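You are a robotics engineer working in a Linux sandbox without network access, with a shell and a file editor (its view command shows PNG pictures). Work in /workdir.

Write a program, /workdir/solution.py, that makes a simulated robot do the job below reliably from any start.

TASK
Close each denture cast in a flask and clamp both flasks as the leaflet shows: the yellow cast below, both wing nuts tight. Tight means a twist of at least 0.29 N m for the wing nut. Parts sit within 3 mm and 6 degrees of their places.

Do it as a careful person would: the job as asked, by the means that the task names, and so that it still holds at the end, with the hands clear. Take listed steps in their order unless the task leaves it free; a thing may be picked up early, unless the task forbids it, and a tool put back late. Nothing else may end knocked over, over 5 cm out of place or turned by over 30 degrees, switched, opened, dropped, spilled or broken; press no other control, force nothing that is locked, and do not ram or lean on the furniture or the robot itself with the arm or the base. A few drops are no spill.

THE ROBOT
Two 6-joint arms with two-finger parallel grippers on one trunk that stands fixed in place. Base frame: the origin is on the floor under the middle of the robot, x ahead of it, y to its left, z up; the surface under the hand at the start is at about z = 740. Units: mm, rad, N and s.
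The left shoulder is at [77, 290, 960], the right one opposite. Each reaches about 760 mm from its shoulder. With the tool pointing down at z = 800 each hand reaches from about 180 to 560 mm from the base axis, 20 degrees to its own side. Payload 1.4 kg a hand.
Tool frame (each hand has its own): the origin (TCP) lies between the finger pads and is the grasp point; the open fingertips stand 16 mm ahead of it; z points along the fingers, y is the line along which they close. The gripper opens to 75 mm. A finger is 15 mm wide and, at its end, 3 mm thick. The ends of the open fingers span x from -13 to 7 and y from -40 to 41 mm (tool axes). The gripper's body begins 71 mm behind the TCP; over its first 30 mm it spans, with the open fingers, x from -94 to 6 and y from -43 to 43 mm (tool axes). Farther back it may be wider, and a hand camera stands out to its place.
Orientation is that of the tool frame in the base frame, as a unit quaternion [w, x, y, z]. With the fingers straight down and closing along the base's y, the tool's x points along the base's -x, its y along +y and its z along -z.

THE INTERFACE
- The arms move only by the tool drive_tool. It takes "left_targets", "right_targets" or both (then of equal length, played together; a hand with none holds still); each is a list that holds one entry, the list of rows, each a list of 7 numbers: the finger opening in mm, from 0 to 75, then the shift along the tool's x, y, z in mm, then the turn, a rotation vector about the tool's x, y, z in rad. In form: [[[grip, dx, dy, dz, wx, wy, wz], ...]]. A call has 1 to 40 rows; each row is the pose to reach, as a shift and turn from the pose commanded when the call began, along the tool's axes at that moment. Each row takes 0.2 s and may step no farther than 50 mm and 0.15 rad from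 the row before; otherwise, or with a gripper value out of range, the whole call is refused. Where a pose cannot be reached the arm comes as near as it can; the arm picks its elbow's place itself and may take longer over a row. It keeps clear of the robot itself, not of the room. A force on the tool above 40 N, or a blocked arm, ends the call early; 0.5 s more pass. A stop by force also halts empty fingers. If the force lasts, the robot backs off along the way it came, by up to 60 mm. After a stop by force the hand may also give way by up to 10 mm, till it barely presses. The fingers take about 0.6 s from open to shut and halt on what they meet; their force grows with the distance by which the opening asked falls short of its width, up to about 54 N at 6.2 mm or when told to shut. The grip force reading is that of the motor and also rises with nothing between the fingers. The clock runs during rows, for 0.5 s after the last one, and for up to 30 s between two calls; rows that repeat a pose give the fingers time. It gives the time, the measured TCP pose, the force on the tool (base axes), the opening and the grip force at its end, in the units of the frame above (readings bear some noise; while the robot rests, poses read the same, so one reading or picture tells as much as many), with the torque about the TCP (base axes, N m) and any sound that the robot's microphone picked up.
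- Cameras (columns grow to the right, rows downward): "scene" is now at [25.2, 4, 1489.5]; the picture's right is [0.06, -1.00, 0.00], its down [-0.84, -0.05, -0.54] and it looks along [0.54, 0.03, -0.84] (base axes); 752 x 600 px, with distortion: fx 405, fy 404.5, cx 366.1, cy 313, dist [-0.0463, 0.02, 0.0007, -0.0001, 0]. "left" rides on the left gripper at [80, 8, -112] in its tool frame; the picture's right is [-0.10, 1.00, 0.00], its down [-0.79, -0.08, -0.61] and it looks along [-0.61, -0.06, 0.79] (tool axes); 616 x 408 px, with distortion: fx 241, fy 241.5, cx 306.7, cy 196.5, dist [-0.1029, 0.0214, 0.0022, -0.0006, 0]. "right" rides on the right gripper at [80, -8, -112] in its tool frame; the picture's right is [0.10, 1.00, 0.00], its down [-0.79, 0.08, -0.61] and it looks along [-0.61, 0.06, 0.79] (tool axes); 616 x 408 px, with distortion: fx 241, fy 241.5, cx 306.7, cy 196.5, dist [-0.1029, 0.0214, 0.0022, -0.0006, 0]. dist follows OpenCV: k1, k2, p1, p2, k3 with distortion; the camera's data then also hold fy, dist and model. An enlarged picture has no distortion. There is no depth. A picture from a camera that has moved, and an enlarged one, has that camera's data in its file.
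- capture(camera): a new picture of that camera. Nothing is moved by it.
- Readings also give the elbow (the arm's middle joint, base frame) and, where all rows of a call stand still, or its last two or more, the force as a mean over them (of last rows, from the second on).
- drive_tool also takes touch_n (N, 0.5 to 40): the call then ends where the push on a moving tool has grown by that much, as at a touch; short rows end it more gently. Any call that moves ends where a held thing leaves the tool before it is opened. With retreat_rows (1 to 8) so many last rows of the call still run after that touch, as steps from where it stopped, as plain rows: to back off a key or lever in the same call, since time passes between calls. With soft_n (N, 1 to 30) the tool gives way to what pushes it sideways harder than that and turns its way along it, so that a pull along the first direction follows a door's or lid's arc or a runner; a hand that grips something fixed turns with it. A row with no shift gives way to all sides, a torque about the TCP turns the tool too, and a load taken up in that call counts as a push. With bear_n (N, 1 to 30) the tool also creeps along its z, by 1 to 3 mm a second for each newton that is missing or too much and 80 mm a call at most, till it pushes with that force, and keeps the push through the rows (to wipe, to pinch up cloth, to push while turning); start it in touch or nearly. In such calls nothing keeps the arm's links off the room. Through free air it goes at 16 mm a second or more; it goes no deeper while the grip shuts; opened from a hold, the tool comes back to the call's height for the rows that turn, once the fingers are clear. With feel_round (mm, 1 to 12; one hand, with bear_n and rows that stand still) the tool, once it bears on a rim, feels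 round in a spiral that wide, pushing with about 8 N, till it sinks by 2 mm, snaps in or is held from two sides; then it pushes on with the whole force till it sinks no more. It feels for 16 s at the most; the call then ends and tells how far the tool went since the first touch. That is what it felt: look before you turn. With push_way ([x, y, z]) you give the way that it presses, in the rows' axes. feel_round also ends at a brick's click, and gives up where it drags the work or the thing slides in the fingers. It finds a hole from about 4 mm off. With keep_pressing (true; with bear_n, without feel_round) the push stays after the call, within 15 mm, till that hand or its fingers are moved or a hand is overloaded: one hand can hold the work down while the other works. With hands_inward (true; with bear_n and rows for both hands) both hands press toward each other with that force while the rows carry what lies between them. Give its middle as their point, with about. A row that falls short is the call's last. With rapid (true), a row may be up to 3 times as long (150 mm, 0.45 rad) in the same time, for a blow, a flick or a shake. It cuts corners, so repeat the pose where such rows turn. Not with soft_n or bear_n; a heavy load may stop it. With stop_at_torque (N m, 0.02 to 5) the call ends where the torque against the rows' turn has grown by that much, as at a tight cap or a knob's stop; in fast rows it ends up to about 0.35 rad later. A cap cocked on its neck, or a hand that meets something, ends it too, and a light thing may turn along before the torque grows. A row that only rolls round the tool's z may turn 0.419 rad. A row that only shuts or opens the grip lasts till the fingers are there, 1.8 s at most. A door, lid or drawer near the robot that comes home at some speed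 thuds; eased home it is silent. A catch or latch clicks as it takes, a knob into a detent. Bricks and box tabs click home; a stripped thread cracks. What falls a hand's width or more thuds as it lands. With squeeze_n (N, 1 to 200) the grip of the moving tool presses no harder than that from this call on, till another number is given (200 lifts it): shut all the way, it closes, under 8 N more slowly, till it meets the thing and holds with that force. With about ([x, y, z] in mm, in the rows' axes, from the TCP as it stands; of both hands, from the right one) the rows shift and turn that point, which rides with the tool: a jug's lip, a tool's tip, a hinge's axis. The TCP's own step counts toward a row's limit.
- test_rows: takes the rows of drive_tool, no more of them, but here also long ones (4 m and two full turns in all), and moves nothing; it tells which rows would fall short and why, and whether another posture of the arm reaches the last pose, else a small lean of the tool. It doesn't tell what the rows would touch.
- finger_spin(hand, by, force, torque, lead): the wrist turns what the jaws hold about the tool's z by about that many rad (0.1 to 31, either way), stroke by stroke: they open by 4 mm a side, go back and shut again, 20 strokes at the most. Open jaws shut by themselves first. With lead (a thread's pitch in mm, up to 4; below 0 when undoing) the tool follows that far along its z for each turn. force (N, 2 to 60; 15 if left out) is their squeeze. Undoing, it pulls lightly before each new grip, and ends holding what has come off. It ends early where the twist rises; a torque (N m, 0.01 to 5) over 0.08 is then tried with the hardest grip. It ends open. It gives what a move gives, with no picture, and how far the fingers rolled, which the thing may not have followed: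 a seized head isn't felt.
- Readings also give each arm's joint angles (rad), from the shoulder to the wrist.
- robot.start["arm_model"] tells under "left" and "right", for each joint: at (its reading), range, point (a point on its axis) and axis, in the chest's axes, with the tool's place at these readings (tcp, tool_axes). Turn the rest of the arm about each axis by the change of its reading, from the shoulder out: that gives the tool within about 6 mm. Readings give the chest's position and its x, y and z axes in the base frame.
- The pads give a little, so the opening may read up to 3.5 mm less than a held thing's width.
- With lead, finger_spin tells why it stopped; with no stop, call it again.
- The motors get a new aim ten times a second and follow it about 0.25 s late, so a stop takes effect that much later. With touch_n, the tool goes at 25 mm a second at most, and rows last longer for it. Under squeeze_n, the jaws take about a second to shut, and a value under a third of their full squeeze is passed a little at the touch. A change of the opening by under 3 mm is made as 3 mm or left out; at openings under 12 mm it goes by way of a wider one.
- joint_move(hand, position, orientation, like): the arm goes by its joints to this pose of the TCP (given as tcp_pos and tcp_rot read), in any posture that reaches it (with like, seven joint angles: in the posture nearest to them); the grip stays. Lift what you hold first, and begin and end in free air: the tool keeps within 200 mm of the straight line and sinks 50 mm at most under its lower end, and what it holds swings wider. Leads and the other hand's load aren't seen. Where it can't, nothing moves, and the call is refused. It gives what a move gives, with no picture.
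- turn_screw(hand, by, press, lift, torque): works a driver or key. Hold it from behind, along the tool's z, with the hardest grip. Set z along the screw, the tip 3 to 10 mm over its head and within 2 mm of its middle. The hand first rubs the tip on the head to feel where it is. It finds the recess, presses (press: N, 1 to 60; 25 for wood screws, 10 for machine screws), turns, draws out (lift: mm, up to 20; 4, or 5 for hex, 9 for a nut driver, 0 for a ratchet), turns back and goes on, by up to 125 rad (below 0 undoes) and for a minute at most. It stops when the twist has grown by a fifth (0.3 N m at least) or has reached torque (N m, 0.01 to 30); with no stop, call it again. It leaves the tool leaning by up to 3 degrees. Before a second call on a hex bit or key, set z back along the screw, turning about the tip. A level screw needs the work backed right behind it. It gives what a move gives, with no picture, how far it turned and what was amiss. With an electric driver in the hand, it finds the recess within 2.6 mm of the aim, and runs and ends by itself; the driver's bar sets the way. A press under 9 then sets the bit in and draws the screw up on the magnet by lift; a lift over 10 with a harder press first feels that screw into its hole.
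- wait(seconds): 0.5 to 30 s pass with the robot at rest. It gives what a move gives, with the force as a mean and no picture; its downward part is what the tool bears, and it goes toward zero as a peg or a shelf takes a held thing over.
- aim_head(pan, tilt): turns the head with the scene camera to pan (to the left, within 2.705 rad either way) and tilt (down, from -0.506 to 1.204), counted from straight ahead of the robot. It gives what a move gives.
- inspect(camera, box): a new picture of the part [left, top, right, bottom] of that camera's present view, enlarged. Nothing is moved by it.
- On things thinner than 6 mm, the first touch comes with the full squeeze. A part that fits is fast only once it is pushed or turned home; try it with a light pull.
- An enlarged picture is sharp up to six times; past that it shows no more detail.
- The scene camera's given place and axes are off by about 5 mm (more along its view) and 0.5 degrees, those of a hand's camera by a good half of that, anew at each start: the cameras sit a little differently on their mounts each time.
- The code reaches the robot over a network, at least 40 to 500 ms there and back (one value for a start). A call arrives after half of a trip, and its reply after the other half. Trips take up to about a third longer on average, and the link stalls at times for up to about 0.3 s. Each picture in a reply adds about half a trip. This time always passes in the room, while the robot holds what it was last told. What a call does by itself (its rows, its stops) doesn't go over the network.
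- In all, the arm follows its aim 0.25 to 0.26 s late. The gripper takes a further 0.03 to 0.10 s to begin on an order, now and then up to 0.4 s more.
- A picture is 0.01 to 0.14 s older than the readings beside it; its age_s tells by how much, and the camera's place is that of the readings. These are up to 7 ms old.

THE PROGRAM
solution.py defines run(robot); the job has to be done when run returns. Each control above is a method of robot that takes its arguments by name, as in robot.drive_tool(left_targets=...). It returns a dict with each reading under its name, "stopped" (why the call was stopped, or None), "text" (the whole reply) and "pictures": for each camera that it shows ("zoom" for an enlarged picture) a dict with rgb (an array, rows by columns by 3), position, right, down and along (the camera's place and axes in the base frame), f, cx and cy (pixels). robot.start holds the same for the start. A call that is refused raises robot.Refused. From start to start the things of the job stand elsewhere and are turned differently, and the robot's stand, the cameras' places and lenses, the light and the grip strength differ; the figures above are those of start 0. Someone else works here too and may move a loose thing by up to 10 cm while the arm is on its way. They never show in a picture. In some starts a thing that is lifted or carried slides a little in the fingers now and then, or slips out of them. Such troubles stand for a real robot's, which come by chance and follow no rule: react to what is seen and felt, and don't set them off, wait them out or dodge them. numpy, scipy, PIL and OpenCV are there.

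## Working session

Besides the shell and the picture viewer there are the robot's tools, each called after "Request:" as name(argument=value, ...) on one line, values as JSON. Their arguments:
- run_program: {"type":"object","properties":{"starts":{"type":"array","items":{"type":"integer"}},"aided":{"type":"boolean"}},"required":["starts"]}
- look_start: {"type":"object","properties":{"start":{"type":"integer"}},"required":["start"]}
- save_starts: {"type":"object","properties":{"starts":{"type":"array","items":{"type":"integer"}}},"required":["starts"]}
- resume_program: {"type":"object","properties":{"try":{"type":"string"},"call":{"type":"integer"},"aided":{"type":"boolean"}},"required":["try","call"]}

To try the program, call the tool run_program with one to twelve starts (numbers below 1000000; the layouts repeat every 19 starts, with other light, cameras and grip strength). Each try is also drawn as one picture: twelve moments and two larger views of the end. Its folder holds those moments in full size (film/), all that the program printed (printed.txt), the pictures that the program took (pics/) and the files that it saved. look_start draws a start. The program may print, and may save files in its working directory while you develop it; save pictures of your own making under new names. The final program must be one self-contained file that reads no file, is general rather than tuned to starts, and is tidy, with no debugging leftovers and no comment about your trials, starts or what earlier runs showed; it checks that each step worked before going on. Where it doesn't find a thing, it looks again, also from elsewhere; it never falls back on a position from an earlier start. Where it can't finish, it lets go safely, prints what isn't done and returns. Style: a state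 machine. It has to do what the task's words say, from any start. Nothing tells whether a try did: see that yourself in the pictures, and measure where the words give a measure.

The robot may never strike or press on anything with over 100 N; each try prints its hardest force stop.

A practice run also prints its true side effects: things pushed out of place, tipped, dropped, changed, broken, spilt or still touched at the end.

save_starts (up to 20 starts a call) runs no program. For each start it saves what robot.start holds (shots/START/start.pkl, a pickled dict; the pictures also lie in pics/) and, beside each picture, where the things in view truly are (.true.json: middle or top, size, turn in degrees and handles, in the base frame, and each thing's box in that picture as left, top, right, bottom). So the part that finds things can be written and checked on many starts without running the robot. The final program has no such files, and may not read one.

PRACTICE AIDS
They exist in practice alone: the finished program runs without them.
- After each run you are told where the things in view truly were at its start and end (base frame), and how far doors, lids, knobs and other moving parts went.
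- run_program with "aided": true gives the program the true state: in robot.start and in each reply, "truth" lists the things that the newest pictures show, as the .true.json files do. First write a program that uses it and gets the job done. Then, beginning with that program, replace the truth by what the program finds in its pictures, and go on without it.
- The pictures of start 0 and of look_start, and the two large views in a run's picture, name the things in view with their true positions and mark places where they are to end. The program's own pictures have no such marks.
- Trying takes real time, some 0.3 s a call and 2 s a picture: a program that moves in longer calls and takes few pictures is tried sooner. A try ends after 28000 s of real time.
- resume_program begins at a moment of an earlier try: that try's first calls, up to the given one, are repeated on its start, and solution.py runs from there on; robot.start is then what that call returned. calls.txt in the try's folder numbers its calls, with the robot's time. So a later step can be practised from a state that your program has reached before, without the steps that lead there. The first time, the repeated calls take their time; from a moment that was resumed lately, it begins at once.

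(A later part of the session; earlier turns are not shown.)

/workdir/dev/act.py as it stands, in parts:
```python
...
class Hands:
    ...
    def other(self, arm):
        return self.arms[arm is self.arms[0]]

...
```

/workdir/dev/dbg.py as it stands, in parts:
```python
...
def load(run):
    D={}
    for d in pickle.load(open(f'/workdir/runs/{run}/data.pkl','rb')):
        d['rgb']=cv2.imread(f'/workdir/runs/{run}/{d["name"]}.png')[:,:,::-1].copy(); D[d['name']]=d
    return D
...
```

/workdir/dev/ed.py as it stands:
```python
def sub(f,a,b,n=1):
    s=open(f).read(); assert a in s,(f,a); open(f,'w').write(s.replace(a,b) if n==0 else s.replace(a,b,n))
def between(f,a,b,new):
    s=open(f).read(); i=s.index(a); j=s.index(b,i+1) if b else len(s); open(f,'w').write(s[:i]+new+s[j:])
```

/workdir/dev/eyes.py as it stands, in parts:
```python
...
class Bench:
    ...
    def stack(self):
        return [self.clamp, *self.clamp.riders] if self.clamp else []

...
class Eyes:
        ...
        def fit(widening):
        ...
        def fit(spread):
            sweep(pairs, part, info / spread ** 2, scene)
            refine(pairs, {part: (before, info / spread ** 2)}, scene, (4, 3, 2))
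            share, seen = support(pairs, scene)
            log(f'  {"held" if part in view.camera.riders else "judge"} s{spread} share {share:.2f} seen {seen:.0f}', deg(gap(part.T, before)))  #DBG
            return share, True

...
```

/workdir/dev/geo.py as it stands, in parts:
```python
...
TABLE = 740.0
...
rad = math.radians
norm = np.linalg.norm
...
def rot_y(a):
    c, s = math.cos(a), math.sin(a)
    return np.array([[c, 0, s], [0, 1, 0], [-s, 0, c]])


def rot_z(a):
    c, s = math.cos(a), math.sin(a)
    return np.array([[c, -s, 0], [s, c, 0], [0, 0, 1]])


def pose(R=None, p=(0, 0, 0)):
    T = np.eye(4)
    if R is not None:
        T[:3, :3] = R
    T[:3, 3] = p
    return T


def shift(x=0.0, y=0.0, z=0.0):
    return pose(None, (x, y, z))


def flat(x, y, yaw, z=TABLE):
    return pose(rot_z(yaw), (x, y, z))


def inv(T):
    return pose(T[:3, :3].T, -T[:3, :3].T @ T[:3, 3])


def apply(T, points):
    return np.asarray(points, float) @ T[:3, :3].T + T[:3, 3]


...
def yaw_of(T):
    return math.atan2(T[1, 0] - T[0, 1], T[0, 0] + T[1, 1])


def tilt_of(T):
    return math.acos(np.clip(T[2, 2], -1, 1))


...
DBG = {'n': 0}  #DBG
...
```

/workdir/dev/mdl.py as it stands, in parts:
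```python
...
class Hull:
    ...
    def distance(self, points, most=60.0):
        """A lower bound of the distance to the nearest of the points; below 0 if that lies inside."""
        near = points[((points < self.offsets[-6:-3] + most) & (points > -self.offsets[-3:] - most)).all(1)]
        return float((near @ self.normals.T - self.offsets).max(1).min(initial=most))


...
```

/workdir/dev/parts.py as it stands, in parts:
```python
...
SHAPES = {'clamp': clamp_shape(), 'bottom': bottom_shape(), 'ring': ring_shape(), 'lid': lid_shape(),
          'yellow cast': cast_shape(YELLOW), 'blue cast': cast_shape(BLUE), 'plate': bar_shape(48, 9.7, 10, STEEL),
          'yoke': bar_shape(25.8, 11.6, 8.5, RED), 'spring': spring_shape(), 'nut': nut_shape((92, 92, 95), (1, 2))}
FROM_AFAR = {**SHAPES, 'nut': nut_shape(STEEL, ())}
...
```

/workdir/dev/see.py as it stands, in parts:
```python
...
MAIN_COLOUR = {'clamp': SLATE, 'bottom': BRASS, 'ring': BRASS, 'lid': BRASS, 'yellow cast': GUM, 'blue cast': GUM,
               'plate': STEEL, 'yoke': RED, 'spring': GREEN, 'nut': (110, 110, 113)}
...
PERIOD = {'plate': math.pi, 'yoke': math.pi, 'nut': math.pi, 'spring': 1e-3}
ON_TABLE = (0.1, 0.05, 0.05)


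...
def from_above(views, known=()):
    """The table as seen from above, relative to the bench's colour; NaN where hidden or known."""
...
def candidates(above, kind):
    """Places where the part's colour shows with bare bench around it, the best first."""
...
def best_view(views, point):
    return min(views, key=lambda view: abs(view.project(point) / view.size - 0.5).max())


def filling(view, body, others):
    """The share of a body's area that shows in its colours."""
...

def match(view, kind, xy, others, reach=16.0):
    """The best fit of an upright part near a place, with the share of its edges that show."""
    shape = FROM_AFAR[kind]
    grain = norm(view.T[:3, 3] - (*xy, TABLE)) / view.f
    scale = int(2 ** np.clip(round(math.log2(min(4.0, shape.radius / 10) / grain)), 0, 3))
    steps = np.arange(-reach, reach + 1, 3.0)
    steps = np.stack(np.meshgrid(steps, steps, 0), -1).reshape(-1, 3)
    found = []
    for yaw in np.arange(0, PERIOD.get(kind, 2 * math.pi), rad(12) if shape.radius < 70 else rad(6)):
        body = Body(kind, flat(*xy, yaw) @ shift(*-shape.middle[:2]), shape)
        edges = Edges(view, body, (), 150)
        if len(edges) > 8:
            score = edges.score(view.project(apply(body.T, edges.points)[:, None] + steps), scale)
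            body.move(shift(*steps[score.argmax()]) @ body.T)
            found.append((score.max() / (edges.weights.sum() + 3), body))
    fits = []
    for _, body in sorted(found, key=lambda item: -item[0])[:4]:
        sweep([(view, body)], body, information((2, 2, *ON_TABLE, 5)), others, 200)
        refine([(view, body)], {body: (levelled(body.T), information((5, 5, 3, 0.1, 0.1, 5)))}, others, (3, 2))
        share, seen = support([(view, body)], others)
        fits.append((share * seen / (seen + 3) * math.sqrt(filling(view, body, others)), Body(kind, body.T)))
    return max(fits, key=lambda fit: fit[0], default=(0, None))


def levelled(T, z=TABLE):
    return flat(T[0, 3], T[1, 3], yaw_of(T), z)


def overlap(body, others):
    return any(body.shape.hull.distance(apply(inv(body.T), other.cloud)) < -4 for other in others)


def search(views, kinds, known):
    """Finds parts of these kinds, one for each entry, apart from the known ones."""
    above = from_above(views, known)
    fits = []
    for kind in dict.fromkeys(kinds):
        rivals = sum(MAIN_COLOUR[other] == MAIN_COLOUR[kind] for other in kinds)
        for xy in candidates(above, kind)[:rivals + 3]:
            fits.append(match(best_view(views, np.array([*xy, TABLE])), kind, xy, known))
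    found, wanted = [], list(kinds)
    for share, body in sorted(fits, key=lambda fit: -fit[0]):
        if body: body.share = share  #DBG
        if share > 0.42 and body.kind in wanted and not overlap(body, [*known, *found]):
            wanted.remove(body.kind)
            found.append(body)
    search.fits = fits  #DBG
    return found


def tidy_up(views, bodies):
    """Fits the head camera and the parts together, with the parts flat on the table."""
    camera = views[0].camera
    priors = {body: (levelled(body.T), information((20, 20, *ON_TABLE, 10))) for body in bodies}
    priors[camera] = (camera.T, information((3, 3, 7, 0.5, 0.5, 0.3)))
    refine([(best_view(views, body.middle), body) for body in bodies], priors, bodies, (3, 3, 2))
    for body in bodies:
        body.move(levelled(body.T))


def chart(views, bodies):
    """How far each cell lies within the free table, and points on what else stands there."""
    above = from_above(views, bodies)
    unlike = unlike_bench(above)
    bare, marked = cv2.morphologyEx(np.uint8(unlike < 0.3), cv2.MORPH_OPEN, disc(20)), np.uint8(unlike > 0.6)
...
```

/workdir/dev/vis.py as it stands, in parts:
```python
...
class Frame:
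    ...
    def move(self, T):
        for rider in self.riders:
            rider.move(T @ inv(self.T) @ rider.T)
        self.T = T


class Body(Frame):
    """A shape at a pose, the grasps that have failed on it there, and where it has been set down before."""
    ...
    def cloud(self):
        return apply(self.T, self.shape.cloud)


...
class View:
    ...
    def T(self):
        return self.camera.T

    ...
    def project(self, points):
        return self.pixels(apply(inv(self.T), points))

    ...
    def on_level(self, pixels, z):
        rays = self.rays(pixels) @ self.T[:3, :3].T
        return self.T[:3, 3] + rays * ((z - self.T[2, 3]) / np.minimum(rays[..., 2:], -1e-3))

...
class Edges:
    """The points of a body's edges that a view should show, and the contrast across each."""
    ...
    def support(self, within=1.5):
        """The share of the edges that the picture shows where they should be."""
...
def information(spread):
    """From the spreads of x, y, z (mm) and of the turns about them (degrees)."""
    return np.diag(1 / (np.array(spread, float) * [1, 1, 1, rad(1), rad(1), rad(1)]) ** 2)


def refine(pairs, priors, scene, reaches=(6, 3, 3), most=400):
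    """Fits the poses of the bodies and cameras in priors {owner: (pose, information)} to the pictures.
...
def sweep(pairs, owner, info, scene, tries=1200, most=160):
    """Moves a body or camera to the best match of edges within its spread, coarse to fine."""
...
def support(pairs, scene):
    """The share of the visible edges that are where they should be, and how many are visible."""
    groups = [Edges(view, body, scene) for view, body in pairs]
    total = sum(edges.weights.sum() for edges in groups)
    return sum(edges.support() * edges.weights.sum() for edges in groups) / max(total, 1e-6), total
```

```bash
cd /workdir/dev; cat vis.py; cat mdl.py | sed -n 1,148p; cat build.sh; cat /workdir/lg.sh; cat v.py
```

```text
from parts import *
# ---------------------------------------------------------------- fitting shapes to pictures

# Brightness and two colour contrasts, from relative changes of red, green and blue.
CONTRAST = np.array([[0.35, 0.45, 0.2], [1.2, 0.0, -1.2], [-0.9, 1.8, -0.9]]).T


class Frame:
    """A pose, and the bodies that move with it."""

    def __init__(self, T, riders=()):
        self.T, self.riders = T, list(riders)

    def move(self, T):
        for rider in self.riders:
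            rider.move(T @ inv(self.T) @ rider.T)
        self.T = T


class Body(Frame):
    """A shape at a pose, the grasps that have failed on it there, and where it has been set down before."""

    def __init__(self, kind, T, shape=None):
        super().__init__(T)
        self.kind, self.shape = kind, shape or SHAPES[kind]
        self.botched, self.places = [], []

    @property
    def middle(self):
        return apply(self.T, self.shape.middle)

    @property
    def cloud(self):
        return apply(self.T, self.shape.cloud)


def stated_pose(picture):
    u, _, v = np.linalg.svd(np.column_stack([picture['right'], picture['down'], picture['along']]))
    return pose(u @ v, picture['position'])


class View:
    """A picture free of distortion, from a camera frame with x right, y down and z along."""

    def __init__(self, picture, camera=None):
        self.f, self.centre = picture['f'], np.array([picture['cx'], picture['cy']])
        rgb = picture['rgb']
        if picture.get('dist') is not None:
            lens = np.array([[self.f, 0, self.centre[0]], [0, picture['fy'], self.centre[1]], [0, 0, 1]])
            ideal = lens.copy()
            ideal[1, 1] = self.f
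            rgb = cv2.undistort(rgb, lens, np.asarray(picture['dist']), None, ideal)
        self.rgb = cv2.GaussianBlur(rgb.astype(np.float32), (0, 0), 0.7)
        self.size = np.array(rgb.shape[1::-1])
        self.camera = camera or Frame(stated_pose(picture))
        self.bench, self.pyramid = np.array(BENCH), {}

    @property
    def T(self):
        return self.camera.T

    def gradients(self, scale):
        """The contrasts across columns and across rows, in the picture shrunk by that scale."""
        if scale not in self.pyramid:
            small = cv2.resize(self.rgb, None, fx=1 / scale, fy=1 / scale, interpolation=cv2.INTER_AREA)
            small = np.pad(cv2.GaussianBlur(small, (0, 0), 0.6), ((1, 1), (1, 1), (0, 0)), 'edge')
            self.pyramid[scale] = np.stack([contrast(small[1:-1, 2:], small[1:-1, :-2]),
                                            contrast(small[2:, 1:-1], small[:-2, 1:-1])], 2).astype(np.float32)
        return self.pyramid[scale]

    def pixels(self, local):
        return self.centre + self.f * local[..., :2] / np.maximum(local[..., 2:], 1.0)

    def project(self, points):
        return self.pixels(apply(inv(self.T), points))

    def rays(self, pixels):
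        xy = (np.asarray(pixels, float) - self.centre) / self.f
        return np.concatenate([xy, np.ones(xy.shape[:-1] + (1,))], -1)

    def on_level(self, pixels, z):
        rays = self.rays(pixels) @ self.T[:3, :3].T
        return self.T[:3, 3] + rays * ((z - self.T[2, 3]) / np.minimum(rays[..., 2:], -1e-3))

    def sample(self, pixels):
        grid = pixels.astype(np.float32)
        return cv2.remap(self.rgb, grid[..., 0], grid[..., 1], cv2.INTER_LINEAR, borderMode=cv2.BORDER_REPLICATE)

    def shows(self, pixels, border=4):
        return ((pixels > border) & (pixels < self.size - border - 1)).all(-1)


def shaded(body):
    upward = body.shape.normals @ body.T[2, :3]
    light = np.where(upward > 0, 0.55 + 0.45 * upward, 0.55 + 0.2 * upward)[:, None]
    colours = body.shape.colours
    peak = colours.max(1, keepdims=True)
    return peak * light * (colours / peak) ** (1.2 - 0.2 * light)


def trace(view, bodies, pixels):
    """Depth and colour of the nearest face at each pixel; the bench where there is none."""
    rays = view.rays(pixels).astype(np.float32)
    nearness, colour = np.zeros(len(rays)), np.tile(np.array(BENCH, float) * 0.9, (len(rays), 1))
    to_camera = inv(view.T)
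    for body in bodies:
        T = to_camera @ body.T
        middle = apply(T, body.shape.middle)
        near = np.flatnonzero(norm(np.cross(unit(rays), middle), axis=1) < body.shape.radius)
        if not len(near):
            continue
        faces, normals = apply(T, body.shape.faces), body.shape.normals @ T[:3, :3].T
        offset = (faces[:, 0] * normals).sum(1)
        front = np.flatnonzero(offset < -1e-6)
        if not len(front):
            continue
        faces = faces[front]
        walls = np.cross(faces, np.roll(faces, -1, 1) - faces).astype(np.float32)
        some = rays[near]
        inside = some @ walls[:, 0].T <= 1e-3
        for k in range(1, 4):
            inside &= some @ walls[:, k].T <= 1e-3
        inverse = (some @ (normals[front] / offset[front, None]).astype(np.float32).T) * inside
        face = inverse.argmax(1)
        best = inverse[np.arange(len(near)), face]
        nearer = best > nearness[near]
        nearness[near[nearer]] = best[nearer]
        colour[near[nearer]] = shaded(body)[front[face[nearer]]]
    return 1 / np.maximum(nearness, 1e-9), colour


def contrast(a, b):
    return (2 * (a - b) / (a + b + 30)) @ CONTRAST


class Edges:
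    """The points of a body's edges that a view should show, and the contrast across each."""

    def __init__(self, view, body, others=(), most=600):
        shape, T = body.shape, inv(view.T) @ body.T
        facing = ((inv(T)[:3, 3] - shape.faces[:, 0]) * shape.normals).sum(1) > 0
        a, b = facing[shape.between].T
        local = apply(T, shape.points)
        pixels = view.pixels(local)
        index = np.flatnonzero(np.where(shape.crease, a | b, a != b) & (local[:, 2] > 25) & view.shows(pixels))
        if len(index) > most:
            index = index[np.linspace(0, len(index) - 1, most).astype(int)]
        local, pixels = local[index], pixels[index]
        along = view.pixels(local + shape.ways[index] @ T[:3, :3].T) - pixels
        across = unit(along[:, ::-1] * [1, -1])
        depth, colour = trace(view, [body] + [other for other in others if other is not body],
                              np.vstack([pixels + across, pixels - across]))
        n = len(index)
        slack = 1.5 + 5 * local[:, 2] / view.f
        expected = contrast(colour[:n], colour[n:])
        seen = (abs(np.minimum(depth[:n], depth[n:]) - local[:, 2]) < slack) & (norm(expected, axis=1) > 0.12)
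        self.view, self.body = view, body
        self.index, self.across, self.expected = index[seen], across[seen], expected[seen]
        self.points = shape.points[self.index]
        stretch = norm(along, axis=1) * local[:, 2] / view.f
        boldness = np.clip(norm(expected, axis=1) / 0.4, 0.3, 1)
        self.weights = (shape.weights[index] * np.minimum(stretch, 1) * boldness)[seen]

    def __len__(self):
        return len(self.index)

    def pixels(self):
        return self.view.project(apply(self.body.T, self.points))

    def profile(self, reach, stride=1.0):
        """How well, and how steeply, the picture shows each edge at offsets across it."""
        offsets = np.arange(-reach - 1, reach + 2) * stride
        line = self.pixels()[:, None] + offsets[None, :, None] * self.across[:, None]
        along = self.across[:, None, ::-1] * [1.5, -1.5]
        rgb = (self.view.sample(line - along) + self.view.sample(line) + self.view.sample(line + along)) / 3
        seen = contrast(rgb[:, 2:], rgb[:, :-2])
        quality, match = self.agreement(seen)
        return quality, match * (rgb[:, 2:] + rgb[:, :-2]).sum(2)

    def agreement(self, seen):
        size = norm(self.expected, axis=1)[:, None].astype(np.float32)
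        match = np.einsum('nkc,nc->nk', seen, self.expected.astype(np.float32)) / size
        miss = np.sqrt(np.maximum(np.einsum('nkc,nkc->nk', seen, seen) - match ** 2, 0))
        good = np.maximum(match - 0.5 * miss, 0)
        return good / (good + 0.04 + 0.1 * size), match

    def motion(self, owner):
        """How each pixel moves with a step of the body or of the camera."""
        world, pixels = apply(self.body.T, self.points), self.pixels()
        steps = np.eye(6) * np.array([1, 1, 1, 0.01, 0.01, 0.01]) * (-1 if owner is self.view.camera else 1)
        moved = [world + step[:3] + np.cross(step[3:], world - owner.T[:3, 3]) for step in steps]
        return np.stack([(self.view.project(points) - pixels) / abs(step.sum())
                         for points, step in zip(moved, steps)], 2)

    def score(self, pixels, scale):
        """The summed match of the edges for each of many placings (points x placings x 2)."""
        field = self.view.gradients(scale)
        cells = np.clip((pixels + 0.5) / scale, 0, np.array(field.shape[1::-1]) - 1).astype(int)
        both = field[cells[..., 1], cells[..., 0]]
        seen = np.einsum('nkac,na->nkc', both, self.across.astype(np.float32))
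        return self.weights @ self.agreement(seen)[0]

    def find(self, reach):
        """Looks for each edge within reach pixels; sets found (pixels), offset and quality."""
        quality, slope = self.profile(reach + 1)
        peak = (slope[:, 1:-1] >= slope[:, :-2]) & (slope[:, 1:-1] > slope[:, 2:])
        offsets = np.arange(-reach, reach + 1)
        best = (quality[:, 1:-1] * peak * np.exp(-0.5 * (offsets / reach) ** 2)).argmax(1)
        rows = np.arange(len(best))
        a, b, c = slope[rows, best], slope[rows, best + 1], slope[rows, best + 2]
        self.offset = offsets[best] + np.clip(0.5 * (a - c) / np.minimum(a - 2 * b + c, -1e-6), -0.5, 0.5)
        self.quality = np.clip(2.5 * quality[rows, best + 1] - 0.3, 0, 1) * peak[rows, best]
        self.found = self.pixels() + self.offset[:, None] * self.across

    def slopes(self, owners):
        """The edges' misses in pixels, and their change with a step of each owner that moves them."""
        view, world = self.view, apply(self.body.T, self.points)
        local = apply(inv(view.T), world)
        miss = ((view.pixels(local) - self.found) * self.across).sum(1)
        sideways = view.f * self.across / local[:, 2:]
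        pull = np.column_stack([sideways, -(sideways * local[:, :2]).sum(1) / local[:, 2]]) @ view.T[:3, :3].T
        return miss, {owner: np.hstack([pull, np.cross(world - owner.T[:3, 3], pull)]) * (-1 if owner is view.camera else 1)
                      for owner in owners if owner in (self.body, view.camera) or self.body in owner.riders}

    def support(self, within=1.5):
        """The share of the edges that the picture shows where they should be."""
        if len(self) < 3:
            return 0.0
        self.find(3)
        hit = self.quality * np.exp(-0.5 * (self.offset / within) ** 2)
        return float(hit @ self.weights / self.weights.sum())


def information(spread):
    """From the spreads of x, y, z (mm) and of the turns about them (degrees)."""
    return np.diag(1 / (np.array(spread, float) * [1, 1, 1, rad(1), rad(1), rad(1)]) ** 2)


def refine(pairs, priors, scene, reaches=(6, 3, 3), most=400):
    """Fits the poses of the bodies and cameras in priors {owner: (pose, information)} to the pictures.

    Returns the information of the fit, in the order of priors.
    """
    slot = {owner: slice(6 * k, 6 * k + 6) for k, owner in enumerate(priors)}
    for reach in reaches:
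        groups = [edges for edges in (Edges(view, body, scene, most) for view, body in pairs) if len(edges) > 2]
        for edges in groups:
            edges.find(reach)
        for tolerance in (reach / 2, reach / 3, reach / 4):
            H, g = np.zeros((6 * len(slot),) * 2), np.zeros(6 * len(slot))
            for owner, (T, info) in priors.items():
                H[slot[owner], slot[owner]] += info
                g[slot[owner]] += info @ gap(owner.T, T)
            for edges in groups:
                miss, slopes = edges.slopes(priors)
                weight = 0.3 * edges.quality * edges.weights / (1 + (miss / tolerance) ** 2)
                for owner, J in slopes.items():
                    g[slot[owner]] += J.T @ (weight * miss)
                    for other, K in slopes.items():
                        H[slot[owner], slot[other]] += J.T @ (weight[:, None] * K)
            step = -np.linalg.solve(H, g)
            for owner in priors:
                owner.move(nudged(owner.T, step[slot[owner]]))
    return H


def sweep(pairs, owner, info, scene, tries=1200, most=160):
    """Moves a body or camera to the best match of edges within its spread, coarse to fine."""
    share = max(30, most // len(pairs))
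    groups = [edges for edges in (Edges(view, body, scene, 2 * share) for view, body in pairs) if len(edges) > 2]
    if not groups:
        return 0.0
    motions = [edges.motion(owner) for edges in groups]
    starts = [edges.pixels() for edges in groups]
    J = np.concatenate(motions).reshape(-1, 6)
    effect = J.T @ J / len(J)
    blur = math.sqrt(np.trace(effect @ np.linalg.inv(info)))
    scale = int(2 ** np.clip(round(math.log2(max(blur, 1) / 4)), 0, 3))
    chance = np.random.default_rng(0)
    steps = chance.standard_normal((tries, 6)) @ np.linalg.cholesky(np.linalg.inv(info)).T
    steps[0] = 0
    total = sum(edges.weights.sum() for edges in groups)
    for fineness in [scale] + [scale >> k for k in range(4) if scale >> k] + [0.5]:
        score = sum(edges.score(start[:, None] + (motion @ steps.T).transpose(0, 2, 1), max(fineness, 1))
                    for edges, start, motion in zip(groups, starts, motions)) / total
        score -= 0.004 * ((steps @ info) * steps).sum(1)
        best = steps[np.argsort(-score)[:12]]
        jitter = np.linalg.cholesky(np.linalg.inv(2 * info + effect / (0.6 * fineness) ** 2)).T
        steps = np.vstack([best, np.repeat(best, 30, 0) + chance.standard_normal((360, 6)) @ jitter])
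    owner.move(nudged(owner.T, best[0]))
    return float(score.max())


def best_of(fits, owners, good, enough):
    """Goes through ever wider fits (share, result) till one is good.

    Leaves the owners at the best fit and returns its result; None, with the owners put back, if it isn't enough.
    """
    def restore(poses):
        for owner, T in zip(owners, poses):
            owner.move(T)

    before = [owner.T for owner in owners]
    best = (enough, before, None)
    for rank, (share, result) in enumerate(fits):
        if share - 0.04 * rank > best[0]:
            best = (share - 0.04 * rank, [owner.T for owner in owners], result)
        if share > good:
            break
        restore(before)
    restore(best[1])
    return best[2]


def support(pairs, scene):
    """The share of the visible edges that are where they should be, and how many are visible."""
    groups = [Edges(view, body, scene) for view, body in pairs]
    total = sum(edges.weights.sum() for edges in groups)
    return sum(edges.support() * edges.weights.sum() for edges in groups) / max(total, 1e-6), total


from geo import *
# ---------------------------------------------------------------- shapes

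BENCH = (205, 205, 205)
BRASS = (184, 158, 95)
PLASTER = (198, 192, 187)
SLATE = (96, 107, 122)
STEEL = (155, 156, 160)
MIRROR = (92, 92, 95)
RED = (195, 84, 82)
GREEN = (80, 138, 95)
GUM = (205, 102, 116)
TOOTH = (232, 222, 208)
YELLOW = (205, 180, 112)
BLUE = (122, 150, 180)
BLACK = (55, 53, 56)


class Shape:
    """Flat faces with colours, and the edges between them."""

    def __init__(self):
        self.faces, self.colours, self.edges, self.sides, self.creased = [], [], [], [], []

    def loft(self, loops, colours, smooth=(), mute=(), faceted=False):
        """Skins anticlockwise loops that follow a profile outward, up and inward again.

        Smooth loops show only as outlines, mute ones never; faceted shows the seams as well.
        """
        first, n = len(self.faces), len(loops[0])
        bands = len(loops) - 1
        closed = np.allclose(loops[0], loops[-1])
        for k in range(bands):
            low, high = loops[k], loops[k + 1]
            for i in range(n):
                j = (i + 1) % n
                self.faces.append([low[i], low[j], high[j], high[i]])
                self.colours.append(colours[k] if isinstance(colours, list) else colours)
                self._edge(low[j], high[j], first + k * n + i, first + k * n + j, faceted)
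                if (k or closed) and k not in mute:
                    self._edge(low[i], low[j], first + (k - 1) % bands * n + i, first + k * n + i,
                               k not in smooth)
        return self

    def _edge(self, a, b, face, other, creased):
        self.edges.append([a, b])
        self.sides.append([face, other])
        self.creased.append(creased)

    def finish(self, spacing=3.0):
        self.faces, self.colours = np.array(self.faces, float), np.array(self.colours, float)
        self.edges, sides = np.array(self.edges, float), np.array(self.sides)
        self.normals = unit(np.cross(self.faces[:, 2] - self.faces[:, 0], self.faces[:, 3] - self.faces[:, 1]))
        span = self.edges[:, 1] - self.edges[:, 0]
        length = norm(span, axis=1)
        bend = (self.normals[sides[:, 0]] * self.normals[sides[:, 1]]).sum(1)
        repaint = (self.colours[sides[:, 0]] != self.colours[sides[:, 1]]).any(1)
        count = np.where((length > 0.8) & ((bend < 0.999) | repaint), np.ceil(length / spacing), 0).astype(int)
        self.on_edge = np.repeat(np.arange(len(count)), count)
        self.at = np.concatenate([(np.arange(c) + 0.5) / max(c, 1) for c in count])
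        self.points = self.edges[self.on_edge, 0] + self.at[:, None] * span[self.on_edge]
        self.ways = unit(span)[self.on_edge]
        self.weights = (length / np.maximum(count, 1) / spacing)[self.on_edge]
        self.between = sides[self.on_edge]
        self.crease = np.array(self.creased)[self.on_edge]
        corners = self.faces.reshape(-1, 3)
        self.low, self.high = corners.min(0), corners.max(0)
        self.middle = (self.low + self.high) / 2
        self.radius = norm(corners - self.middle, axis=1).max()
        self.hull = Hull(corners)
        self.cloud = thinned(np.vstack([spread_over(face) for face in self.faces]), 4)
        return self


class Hull:
    """The convex hull of some points."""

    def __init__(self, points):
        points = np.array(points, float)
        hull = ConvexHull(points)
        self.corners = points[hull.vertices]
        normals = np.unique(hull.equations[:, :3].round(2), axis=0)
        self.normals = np.vstack([unit(normals[::1 + len(normals) // 40]), np.eye(3), -np.eye(3)])
        self.offsets = (self.corners @ self.normals.T).max(0)

    def distance(self, points, most=60.0):
        """A lower bound of the distance to the nearest of the points; below 0 if that lies inside."""
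        near = points[((points < self.offsets[-6:-3] + most) & (points > -self.offsets[-3:] - most)).all(1)]
        return float((near @ self.normals.T - self.offsets).max(1).min(initial=most))


def spread_over(face):
    a, b, c, d = face
    u = np.linspace(0, 1, 2 + int(max(norm(b - a), norm(c - d)) / 2.5))[:, None, None]
    v = np.linspace(0, 1, 2 + int(max(norm(d - a), norm(c - b)) / 2.5))[:, None]
    return ((1 - v) * (a + u * (b - a)) + v * (d + u * (c - d))).reshape(-1, 3)


def thinned(points, cell):
    return points[np.unique(np.floor(points / cell) @ (1e6, 1e3, 1), return_index=True)[1]]


def level(xy, z):
    return np.column_stack([xy, np.full(len(xy), float(z))])


def hub(loop):
    return np.tile(loop.mean(0), (len(loop), 1))


def circle(radius, z, x=0.0, y=0.0, n=16):
    a = np.arange(n) * 2 * math.pi / n
    return level(np.column_stack([x + radius * np.cos(a), y + radius * np.sin(a)]), z)


def mirrored(half):
    """A polygon from its right half, listed from front to back."""
    half = np.array(half, float)
    return np.vstack([half, half[::-1][half[::-1, 0] > 0] * [-1, 1]])


def outline(corners, z, grow=0.0, rounding=0.0):
    """A convex polygon grown outward, with its corners rounded, as a loop at height z."""
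    corners = np.array(corners, float)
    way = unit(np.roll(corners, -1, 0) - corners)
    after = np.column_stack([way[:, 1], -way[:, 0]])
    before = np.roll(after, 1, 0)
    mitre = (before + after) / (1 + (before * after).sum(1))[:, None]
    if not rounding:
        return level(corners + grow * mitre, z)
    radius = max(rounding + grow, 0.5)
    centre = corners + (grow - radius) * mitre
    arcs = [centre + radius * way for way in (before, unit(before + after), after)]
    return level(np.stack(arcs, 1).reshape(-1, 2), z)


def rectangle(half_x, half_y):
    return [(half_x, -half_y), (half_x, half_y), (-half_x, half_y), (-half_x, -half_y)]


def solid(shape, loops, colour, **options):
    return shape.loft([hub(loops[0])] + loops + [hub(loops[-1])], colour, **options)


def tube(shape, loops, colour, **options):
    return shape.loft(loops + loops[:1], colour, **options)


#!/bin/bash
# build.sh 'config dict' | final
cd /workdir/dev
cat geo.py mdl.py parts.py vis.py arm.py room.py see.py eyes.py plan.py act.py job.py | grep -v '^from \(geo\|mdl\|parts\|vis\|arm\|room\|see\|eyes\|plan\|act\|job\) import' > /workdir/solution.py
if [ "$1" = final ]; then python3 - <<'P'
import re
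s=''.join(l for l in open('/workdir/solution.py') if '#DBG' not in l)
open('/workdir/solution.py','w').write(re.sub(r'\n{4,}','\n\n\n',s).rstrip()+'\n')
P
else [ -n "$2" ] && cat $2 >> /workdir/solution.py; echo "CONFIG = dict($1)  #DBG" >> /workdir/solution.py; fi
python3 -m py_compile /workdir/solution.py
#!/bin/bash
# lg.sh run [pattern to drop]
grep -v "  shot\|locate . w1 f[0-9]* share 0.[5-9]\|held s1 share 0.[6-9]\|^.\{5,10\} clamp \|STATE choose${2:+\|$2}" /workdir/runs/$1/log.txt | sed 's/np.float64//g; s/array//g; s/robot time/t/; s/  */ /g; s/\[ /[/g' | cut -c1-190; tail -n 8 /workdir/runs/$1/printed.txt
# v.py run n1 n2 ... : overlay shots
from see import *
from dbg import draw,sheet
import pickle,sys
def loadshot(run,n):
    jpg,f,c,T,bs,truth=pickle.load(open(f'/workdir/runs/{run}/s{int(n):03d}.pkl','rb'))
    v=View.__new__(View);v.rgb=cv2.imdecode(jpg,1).astype(np.float32);v.f,v.centre=f,c;v.size=np.array(v.rgb.shape[1::-1]);v.camera=Frame(T);v.bench=np.array(BENCH);v.pyramid={}
    B=[Body(k,T,FINGERS[1 if s else -1] if k=='finger' else PALM if k=='palm' else None) for k,T,s in bs]
    return v,B,truth
if __name__=='__main__':
    run=sys.argv[1];ims=[]
    for n in sys.argv[2:]:
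        raw=n.endswith('r');v,B,_=loadshot(run,n.rstrip('r'))
        im=draw(v,[] if raw else [b for b in B if b.kind!='palm'],2,False,B);cv2.putText(im,n,(5,40),0,1.5,(255,0,0),3);ims.append(im)
    k=len(ims);cols=1 if k==1 else 2 if k<=4 else 3
    sheet(ims,cols,*((1100,800) if k==1 else (640,460) if k<=4 else (460,340)))
```

```bash
cd /workdir/dev; cat t17.py | head -60; python3 - <<'P'
import pickle,numpy as np
P=pickle.load(open('paths0.pkl','rb'))+pickle.load(open('paths10.pkl','rb'))
import collections
d=collections.defaultdict(list)
for lay,kind,feet,edge,t in P:
    feet=np.array(feet)
    L=np.linalg.norm(np.diff(feet,axis=0),axis=1).sum()
    d[kind].append((edge,feet[:,2].max()-740,np.mean(feet[:,2])-740,L,t))
for k,v in d.items():
    v=np.array(v);print(k,len(v),'edge min/10%',v[:,0].min().round(),np.percentile(v[:,0],10).round(),'maxh med/max',np.median(v[:,1]).round(),v[:,1].max().round(),'meanh',np.median(v[:,2]).round(),'len',np.median(v[:,3]).round(),v[:,3].max().round(),'t',np.median(v[:,4]).round(1),v[:,4].max().round(1))
P
```

```text
from plan import *
import pickle,time,sys
C=pickle.load(open('cache.pkl','rb'))
import plan
W=plan.way_to;M=[18]
def w2(a,g,b,c,m=18.):
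    M[0]=m;return W(a,g,b,c,m)
PATHS=[]
plan.way_to=way_to=w2
def trav(arm,T,b,*wo):
    q=T if T.shape==(6,) else arm.joints(T)
    try:
        t=time.time();w=way_to(arm,q,b,b.cloud(*wo));n=len(w) if M[0]>17 else f'X{M[0]:.0f}'
        if arm.held:
            st=[arm.q,*w];P=np.array([apply(arm.tool(x)@arm.hold,arm.held.shape.middle*(1,1,0)) for a,c in zip(st,st[1:]) for x in np.linspace(a,c,12)])
            PATHS.append((s,arm.held.kind,P,b.free[cell_of(P)].min(),time.time()-t))
    except Trouble: n='X'
    arm.q=q;return str(n)
def do(m,b,arms):
    a=m.arm;s=''
    for o in arms:
        if o is not a and norm(o.q-PARKED[o.side])>.1: s+='p'+trav(o,PARKED[o.side],b)
    a.grip=a.opening=m.grasp.opening
    s+=trav(a,shift(z=45)@m.part.T@m.grasp.T,b)
    b.loose.remove(m.part);a.held=m.part;a.hold=inv(m.grasp.T);a.grip=0;a.opening=m.grasp.width
    up=STEPS[len(b.clamp.riders)][2]+15 if m.to_seat else 45
    s+=trav(a,shift(z=up)@m.goal@m.grasp.T,b)
    m.part.move(m.goal);(b.clamp.riders if m.to_seat else b.loose).append(m.part);a.held=None;a.grip=a.opening=m.grasp.width+9
    return f"{m.part.kind[:3]}{'' if m.to_seat else '~'}{a.name[0].upper()}{m.cost:.1f}p{math.degrees(m.grasp.pitch):.0f}"+('['+s+']' if 'X' in s else '')
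for s in map(int,sys.argv[1:]):
    t=time.time();F,fr,ob,st=C[s];b=Bench();b.add([Body(k,T) for k,T in F]);b.free,b.tall=fr,ob
    arms=[Arm(n,st) for n in('left','right')]
    for a in arms: a.q=PARKED[a.side]
    out=[]
    for it in range(9):
        d=plan_drag(b,arms)
        if not d: out.append('NODRAG');break
        if not d.blockers: break
        m=clearing_move(b,arms,d)
        if not m: out.append('NOCLEAR '+str([p.kind for p in d.blockers]));break
        out.append(do(m,b,arms))
    if d:
        b.clamp.move(d.goal);out.append(f'| {d.goal[0,3]:.0f},{d.goal[1,3]:.0f},{math.degrees(yaw_of(d.goal)):.0f} r{post_reach(d.goal):.0f} |')
        for it in range(22):
            if len(b.clamp.riders)==14: break
            m=next_move(b,arms)
            if not m:
                k=STEPS[len(b.clamp.riders)][0];p=[p for p in b.loose if p.kind==k][0];r=plan_rake(b,arms,p)
                if r: out.append(f'RAKE{r.arm.name[0]} p{math.degrees(r.pitch):.0f} l{r.length:.0f} a{r.way@p.T[:3,0]:.2f}');p.move(shift(*-r.length*r.way)@p.T);continue
                k=STEPS[len(b.clamp.riders)][0];out.append('NONE:'+k);p=[p for p in b.loose if p.kind==k][0];b.loose.remove(p);p.move(seats(b)[0]);b.clamp.riders.append(p);continue
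            out.append(do(m,b,arms))
    print(s,f'{time.time()-t:.0f}s',' '.join(out),flush=True)
pickle.dump(PATHS,open(f'paths{sys.argv[1]}.pkl','wb'))
plate 37 edge min/10% 28.0 46.0 maxh med/max 211.0 212.0 meanh 121.0 len 385.0 775.0 t 2.6 6.9
bottom 63 edge min/10% 0.0 52.0 maxh med/max 116.0 299.0 meanh 75.0 len 369.0 951.0 t 1.8 7.6
yellow cast 27 edge min/10% 52.0 55.0 maxh med/max 77.0 141.0 meanh 52.0 len 538.0 1003.0 t 2.7 24.4
ring 52 edge min/10% 2.0 50.0 maxh med/max 116.0 336.0 meanh 85.0 len 403.0 889.0 t 2.1 9.3
lid 51 edge min/10% 38.0 52.0 maxh med/max 84.0 222.0 meanh 77.0 len 404.0 743.0 t 3.5 7.9
blue cast 27 edge min/10% 52.0 55.0 maxh med/max 136.0 166.0 meanh 87.0 len 529.0 741.0 t 2.3 6.8
spring 53 edge min/10% 22.0 43.0 maxh med/max 211.0 212.0 meanh 169.0 len 278.0 657.0 t 3.2 9.1
yoke 27 edge min/10% 52.0 55.0 maxh med/max 211.0 212.0 meanh 124.0 len 405.0 638.0 t 4.3 6.2
nut 65 edge min/10% 36.0 49.0 maxh med/max 211.0 212.0 meanh 168.0 len 259.0 637.0 t 2.7 5.3
```

```bash
cd /workdir/dev; mkdir -p bak4; cp geo.py mdl.py parts.py vis.py arm.py room.py see.py eyes.py plan.py act.py job.py bak4/; cat ed.py; python3 - <<'P'
from ed import *
sub('see.py',"ON_TABLE = (0.1, 0.05, 0.05)\n","""# The tilts, in degrees, at which a part may come to rest after a fall: on its side, or leaning on something.
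TILTS = {'clamp': (), 'spring': (90,), 'nut': (90, 127)}
LEANING = (14, 28, 45)
ON_TABLE = (0.1, 0.05, 0.05)
""")
between('see.py','def match(view, kind','def tidy_up(','''def levelled(T, z=TABLE):
    return flat(T[0, 3], T[1, 3], yaw_of(T), z)


def on_table(T, slack=1.0):
    """Whether a part at this pose stands flat on the table."""
    return tilt_of(T) < rad(3 * slack) and T[2, 3] < TABLE + 3 * slack


def attitudes(kind, fallen):
    """The orientations in which a part is looked for; of a lying spring's ends, the near one counts as its top."""
    for tilt in np.radians([0, *(TILTS.get(kind, LEANING) if fallen else ())]):
        for way in np.linspace(0, 2 * math.pi, 1 + int(24 * math.sin(tilt)), endpoint=False):
            for yaw in np.arange(0, PERIOD.get(kind, 2 * math.pi), rad(12 if SHAPES[kind].radius < 70 else 6)):
                if not (kind == 'spring' and tilt and math.cos(way) > 0):
                    yield rot_z(way) @ rot_y(tilt) @ rot_z(yaw - way)


def match(view, kind, xy, others, fallen):
    """The best fit of a part near a place, with the share of its edges that show."""
    shape = FROM_AFAR[kind]
    grain = norm(view.T[:3, 3] - (*xy, TABLE)) / view.f
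    scale = int(2 ** np.clip(round(math.log2(min(4.0, shape.radius / 10) / grain)), 0, 3))
    steps = np.arange(-25 if fallen else -16, 26 if fallen else 17, 3.0)
    steps = np.stack(np.meshgrid(steps, steps, 0), -1).reshape(-1, 3)
    pixel, found = view.project((*xy, TABLE + shape.middle[2])), []
    for R in attitudes(kind, fallen):
        middle = view.on_level(pixel, TABLE + ((shape.middle - shape.hull.corners) @ R[2]).max())
        body = Body(kind, pose(R, middle - R @ shape.middle), shape)
        edges = Edges(view, body, others if fallen else (), 150)
        if len(edges) > 8:
            score = edges.score(view.project(apply(body.T, edges.points)[:, None] + steps), scale)
            body.move(shift(*steps[score.argmax()]) @ body.T)
            found.append((score.max() / (edges.weights.sum() + 3), body))
    fits = []
    for _, body in sorted(found, key=lambda item: -item[0])[:12 if fallen else 4]:
        seed = body.T
        sweep([(view, body)], body, information((4, 4, 7, 6, 6, 6) if fallen else (2, 2, *ON_TABLE, 5)), others, 1200 if fallen else 200)
        prior = (seed, information((9, 9, 9, 9, 9, 9))) if fallen else (levelled(body.T), information((5, 5, 3, 0.1, 0.1, 5)))
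        refine([(view, body)], {body: prior}, others, (4, 3, 2) if fallen else (3, 2))
        share, seen = support([(view, body)], others)
        share *= seen / (seen + 3) * math.sqrt(filling(view, body, others)) * (body.cloud[:, 2].min() > TABLE - 9)
        fits.append((share, Body(kind, body.T)))
    return max(fits, key=lambda fit: fit[0], default=(0, None))


def overlap(body, others):
    return any(body.shape.hull.distance(apply(inv(body.T), other.cloud)) < -4 for other in others)


def search(views, kinds, known, fallen=False):
    """Finds parts of these kinds, one for each entry, apart from the known ones: upright, or however they lie."""
    above = from_above(views, known)
    fits = []
    for kind in dict.fromkeys(kinds):
        rivals = sum(MAIN_COLOUR[other] == MAIN_COLOUR[kind] for other in kinds)
        for xy in candidates(above, kind)[:rivals + (1 if fallen else 3)]:
            view = best_view(views, np.array([*xy, TABLE]))
            fits.append(match(view, kind, xy, known, False))
            if fallen and fits[-1][0] < 0.7:
                share, body = match(view, kind, xy, known, True)
                fits.append((share - 0.08, body))
    found, wanted = [], list(kinds)
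    for share, body in sorted(fits, key=lambda fit: -fit[0]):
        if body: body.share = share  #DBG
        if share > 0.42 and body.kind in wanted and not overlap(body, [*known, *found]):
            wanted.remove(body.kind)
            found.append(body)
    search.fits = fits  #DBG
    return found


''')
P
sed -n '/^def search/,/^def chart/p' see.py | tail -22; ls /workdir/runs/027_start8/*.pkl | grep -i "ck1[1-5]"; grep -n "slipped\|TROUBLE" /workdir/runs/027_start8/log.txt /workdir/runs/031_start8/log.txt /workdir/runs/033_start39/log.txt /workdir/runs/033_start44/log.txt | cut -c1-200
```

```text
def sub(f,a,b,n=1):
    s=open(f).read(); assert a in s,(f,a); open(f,'w').write(s.replace(a,b) if n==0 else s.replace(a,b,n))
def between(f,a,b,new):
    s=open(f).read(); i=s.index(a); j=s.index(b,i+1) if b else len(s); open(f,'w').write(s[:i]+new+s[j:])
                fits.append((share - 0.08, body))
    found, wanted = [], list(kinds)
    for share, body in sorted(fits, key=lambda fit: -fit[0]):
        if body: body.share = share  #DBG
        if share > 0.42 and body.kind in wanted and not overlap(body, [*known, *found]):
            wanted.remove(body.kind)
            found.append(body)
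    search.fits = fits  #DBG
    return found


def tidy_up(views, bodies):
    """Fits the head camera and the parts together, with the parts flat on the table."""
    camera = views[0].camera
    priors = {body: (levelled(body.T), information((20, 20, *ON_TABLE, 10))) for body in bodies}
    priors[camera] = (camera.T, information((3, 3, 7, 0.5, 0.5, 0.3)))
    refine([(best_view(views, body.middle), body) for body in bodies], priors, bodies, (3, 3, 2))
    for body in bodies:
        body.move(levelled(body.T))


def chart(views, bodies):
/workdir/runs/027_start8/ck115_put_on.pkl
/workdir/runs/027_start8/ck117_recover.pkl
/workdir/runs/027_start8/ck119_survey.pkl
/workdir/runs/027_start8/ck136_choose.pkl
/workdir/runs/027_start8/ck136_take.pkl
/workdir/runs/027_start8/ck145_set_down.pkl
/workdir/runs/027_start8/ck147_recover.pkl
/workdir/runs/027_start8/ck149_survey.pkl
/workdir/runs/027_start8/log.txt:179: 302 c117 TROUBLE Stopped('stopped in row 23 (left hand): the held thing left the tool; the commanded pose is now the measured one')
/workdir/runs/027_start8/log.txt:225: 354 c147 TROUBLE Stopped('stopped in row 19 (left hand): the held thing left the tool; the commanded pose is now the measured one')
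/workdir/runs/033_start39/log.txt:77: 161 c49 TROUBLE Trouble('the bottom is not where it was')
/workdir/runs/033_start39/log.txt:114: 190 c64 TROUBLE Stopped('stopped in row 6 (left hand): the held thing left the tool; the commanded pose is now the measured one')
/workdir/runs/033_start44/log.txt:93: 198 c56 TROUBLE Stopped('stopped in row 16 (left hand): the held thing left the tool; the commanded pose is now the measured one')
/workdir/runs/033_start44/log.txt:310: 475 c165 TROUBLE Trouble('the lid is not where it was')
/workdir/runs/033_start44/log.txt:456: 627 c227 TROUBLE Trouble('the bottom sits badly')
```

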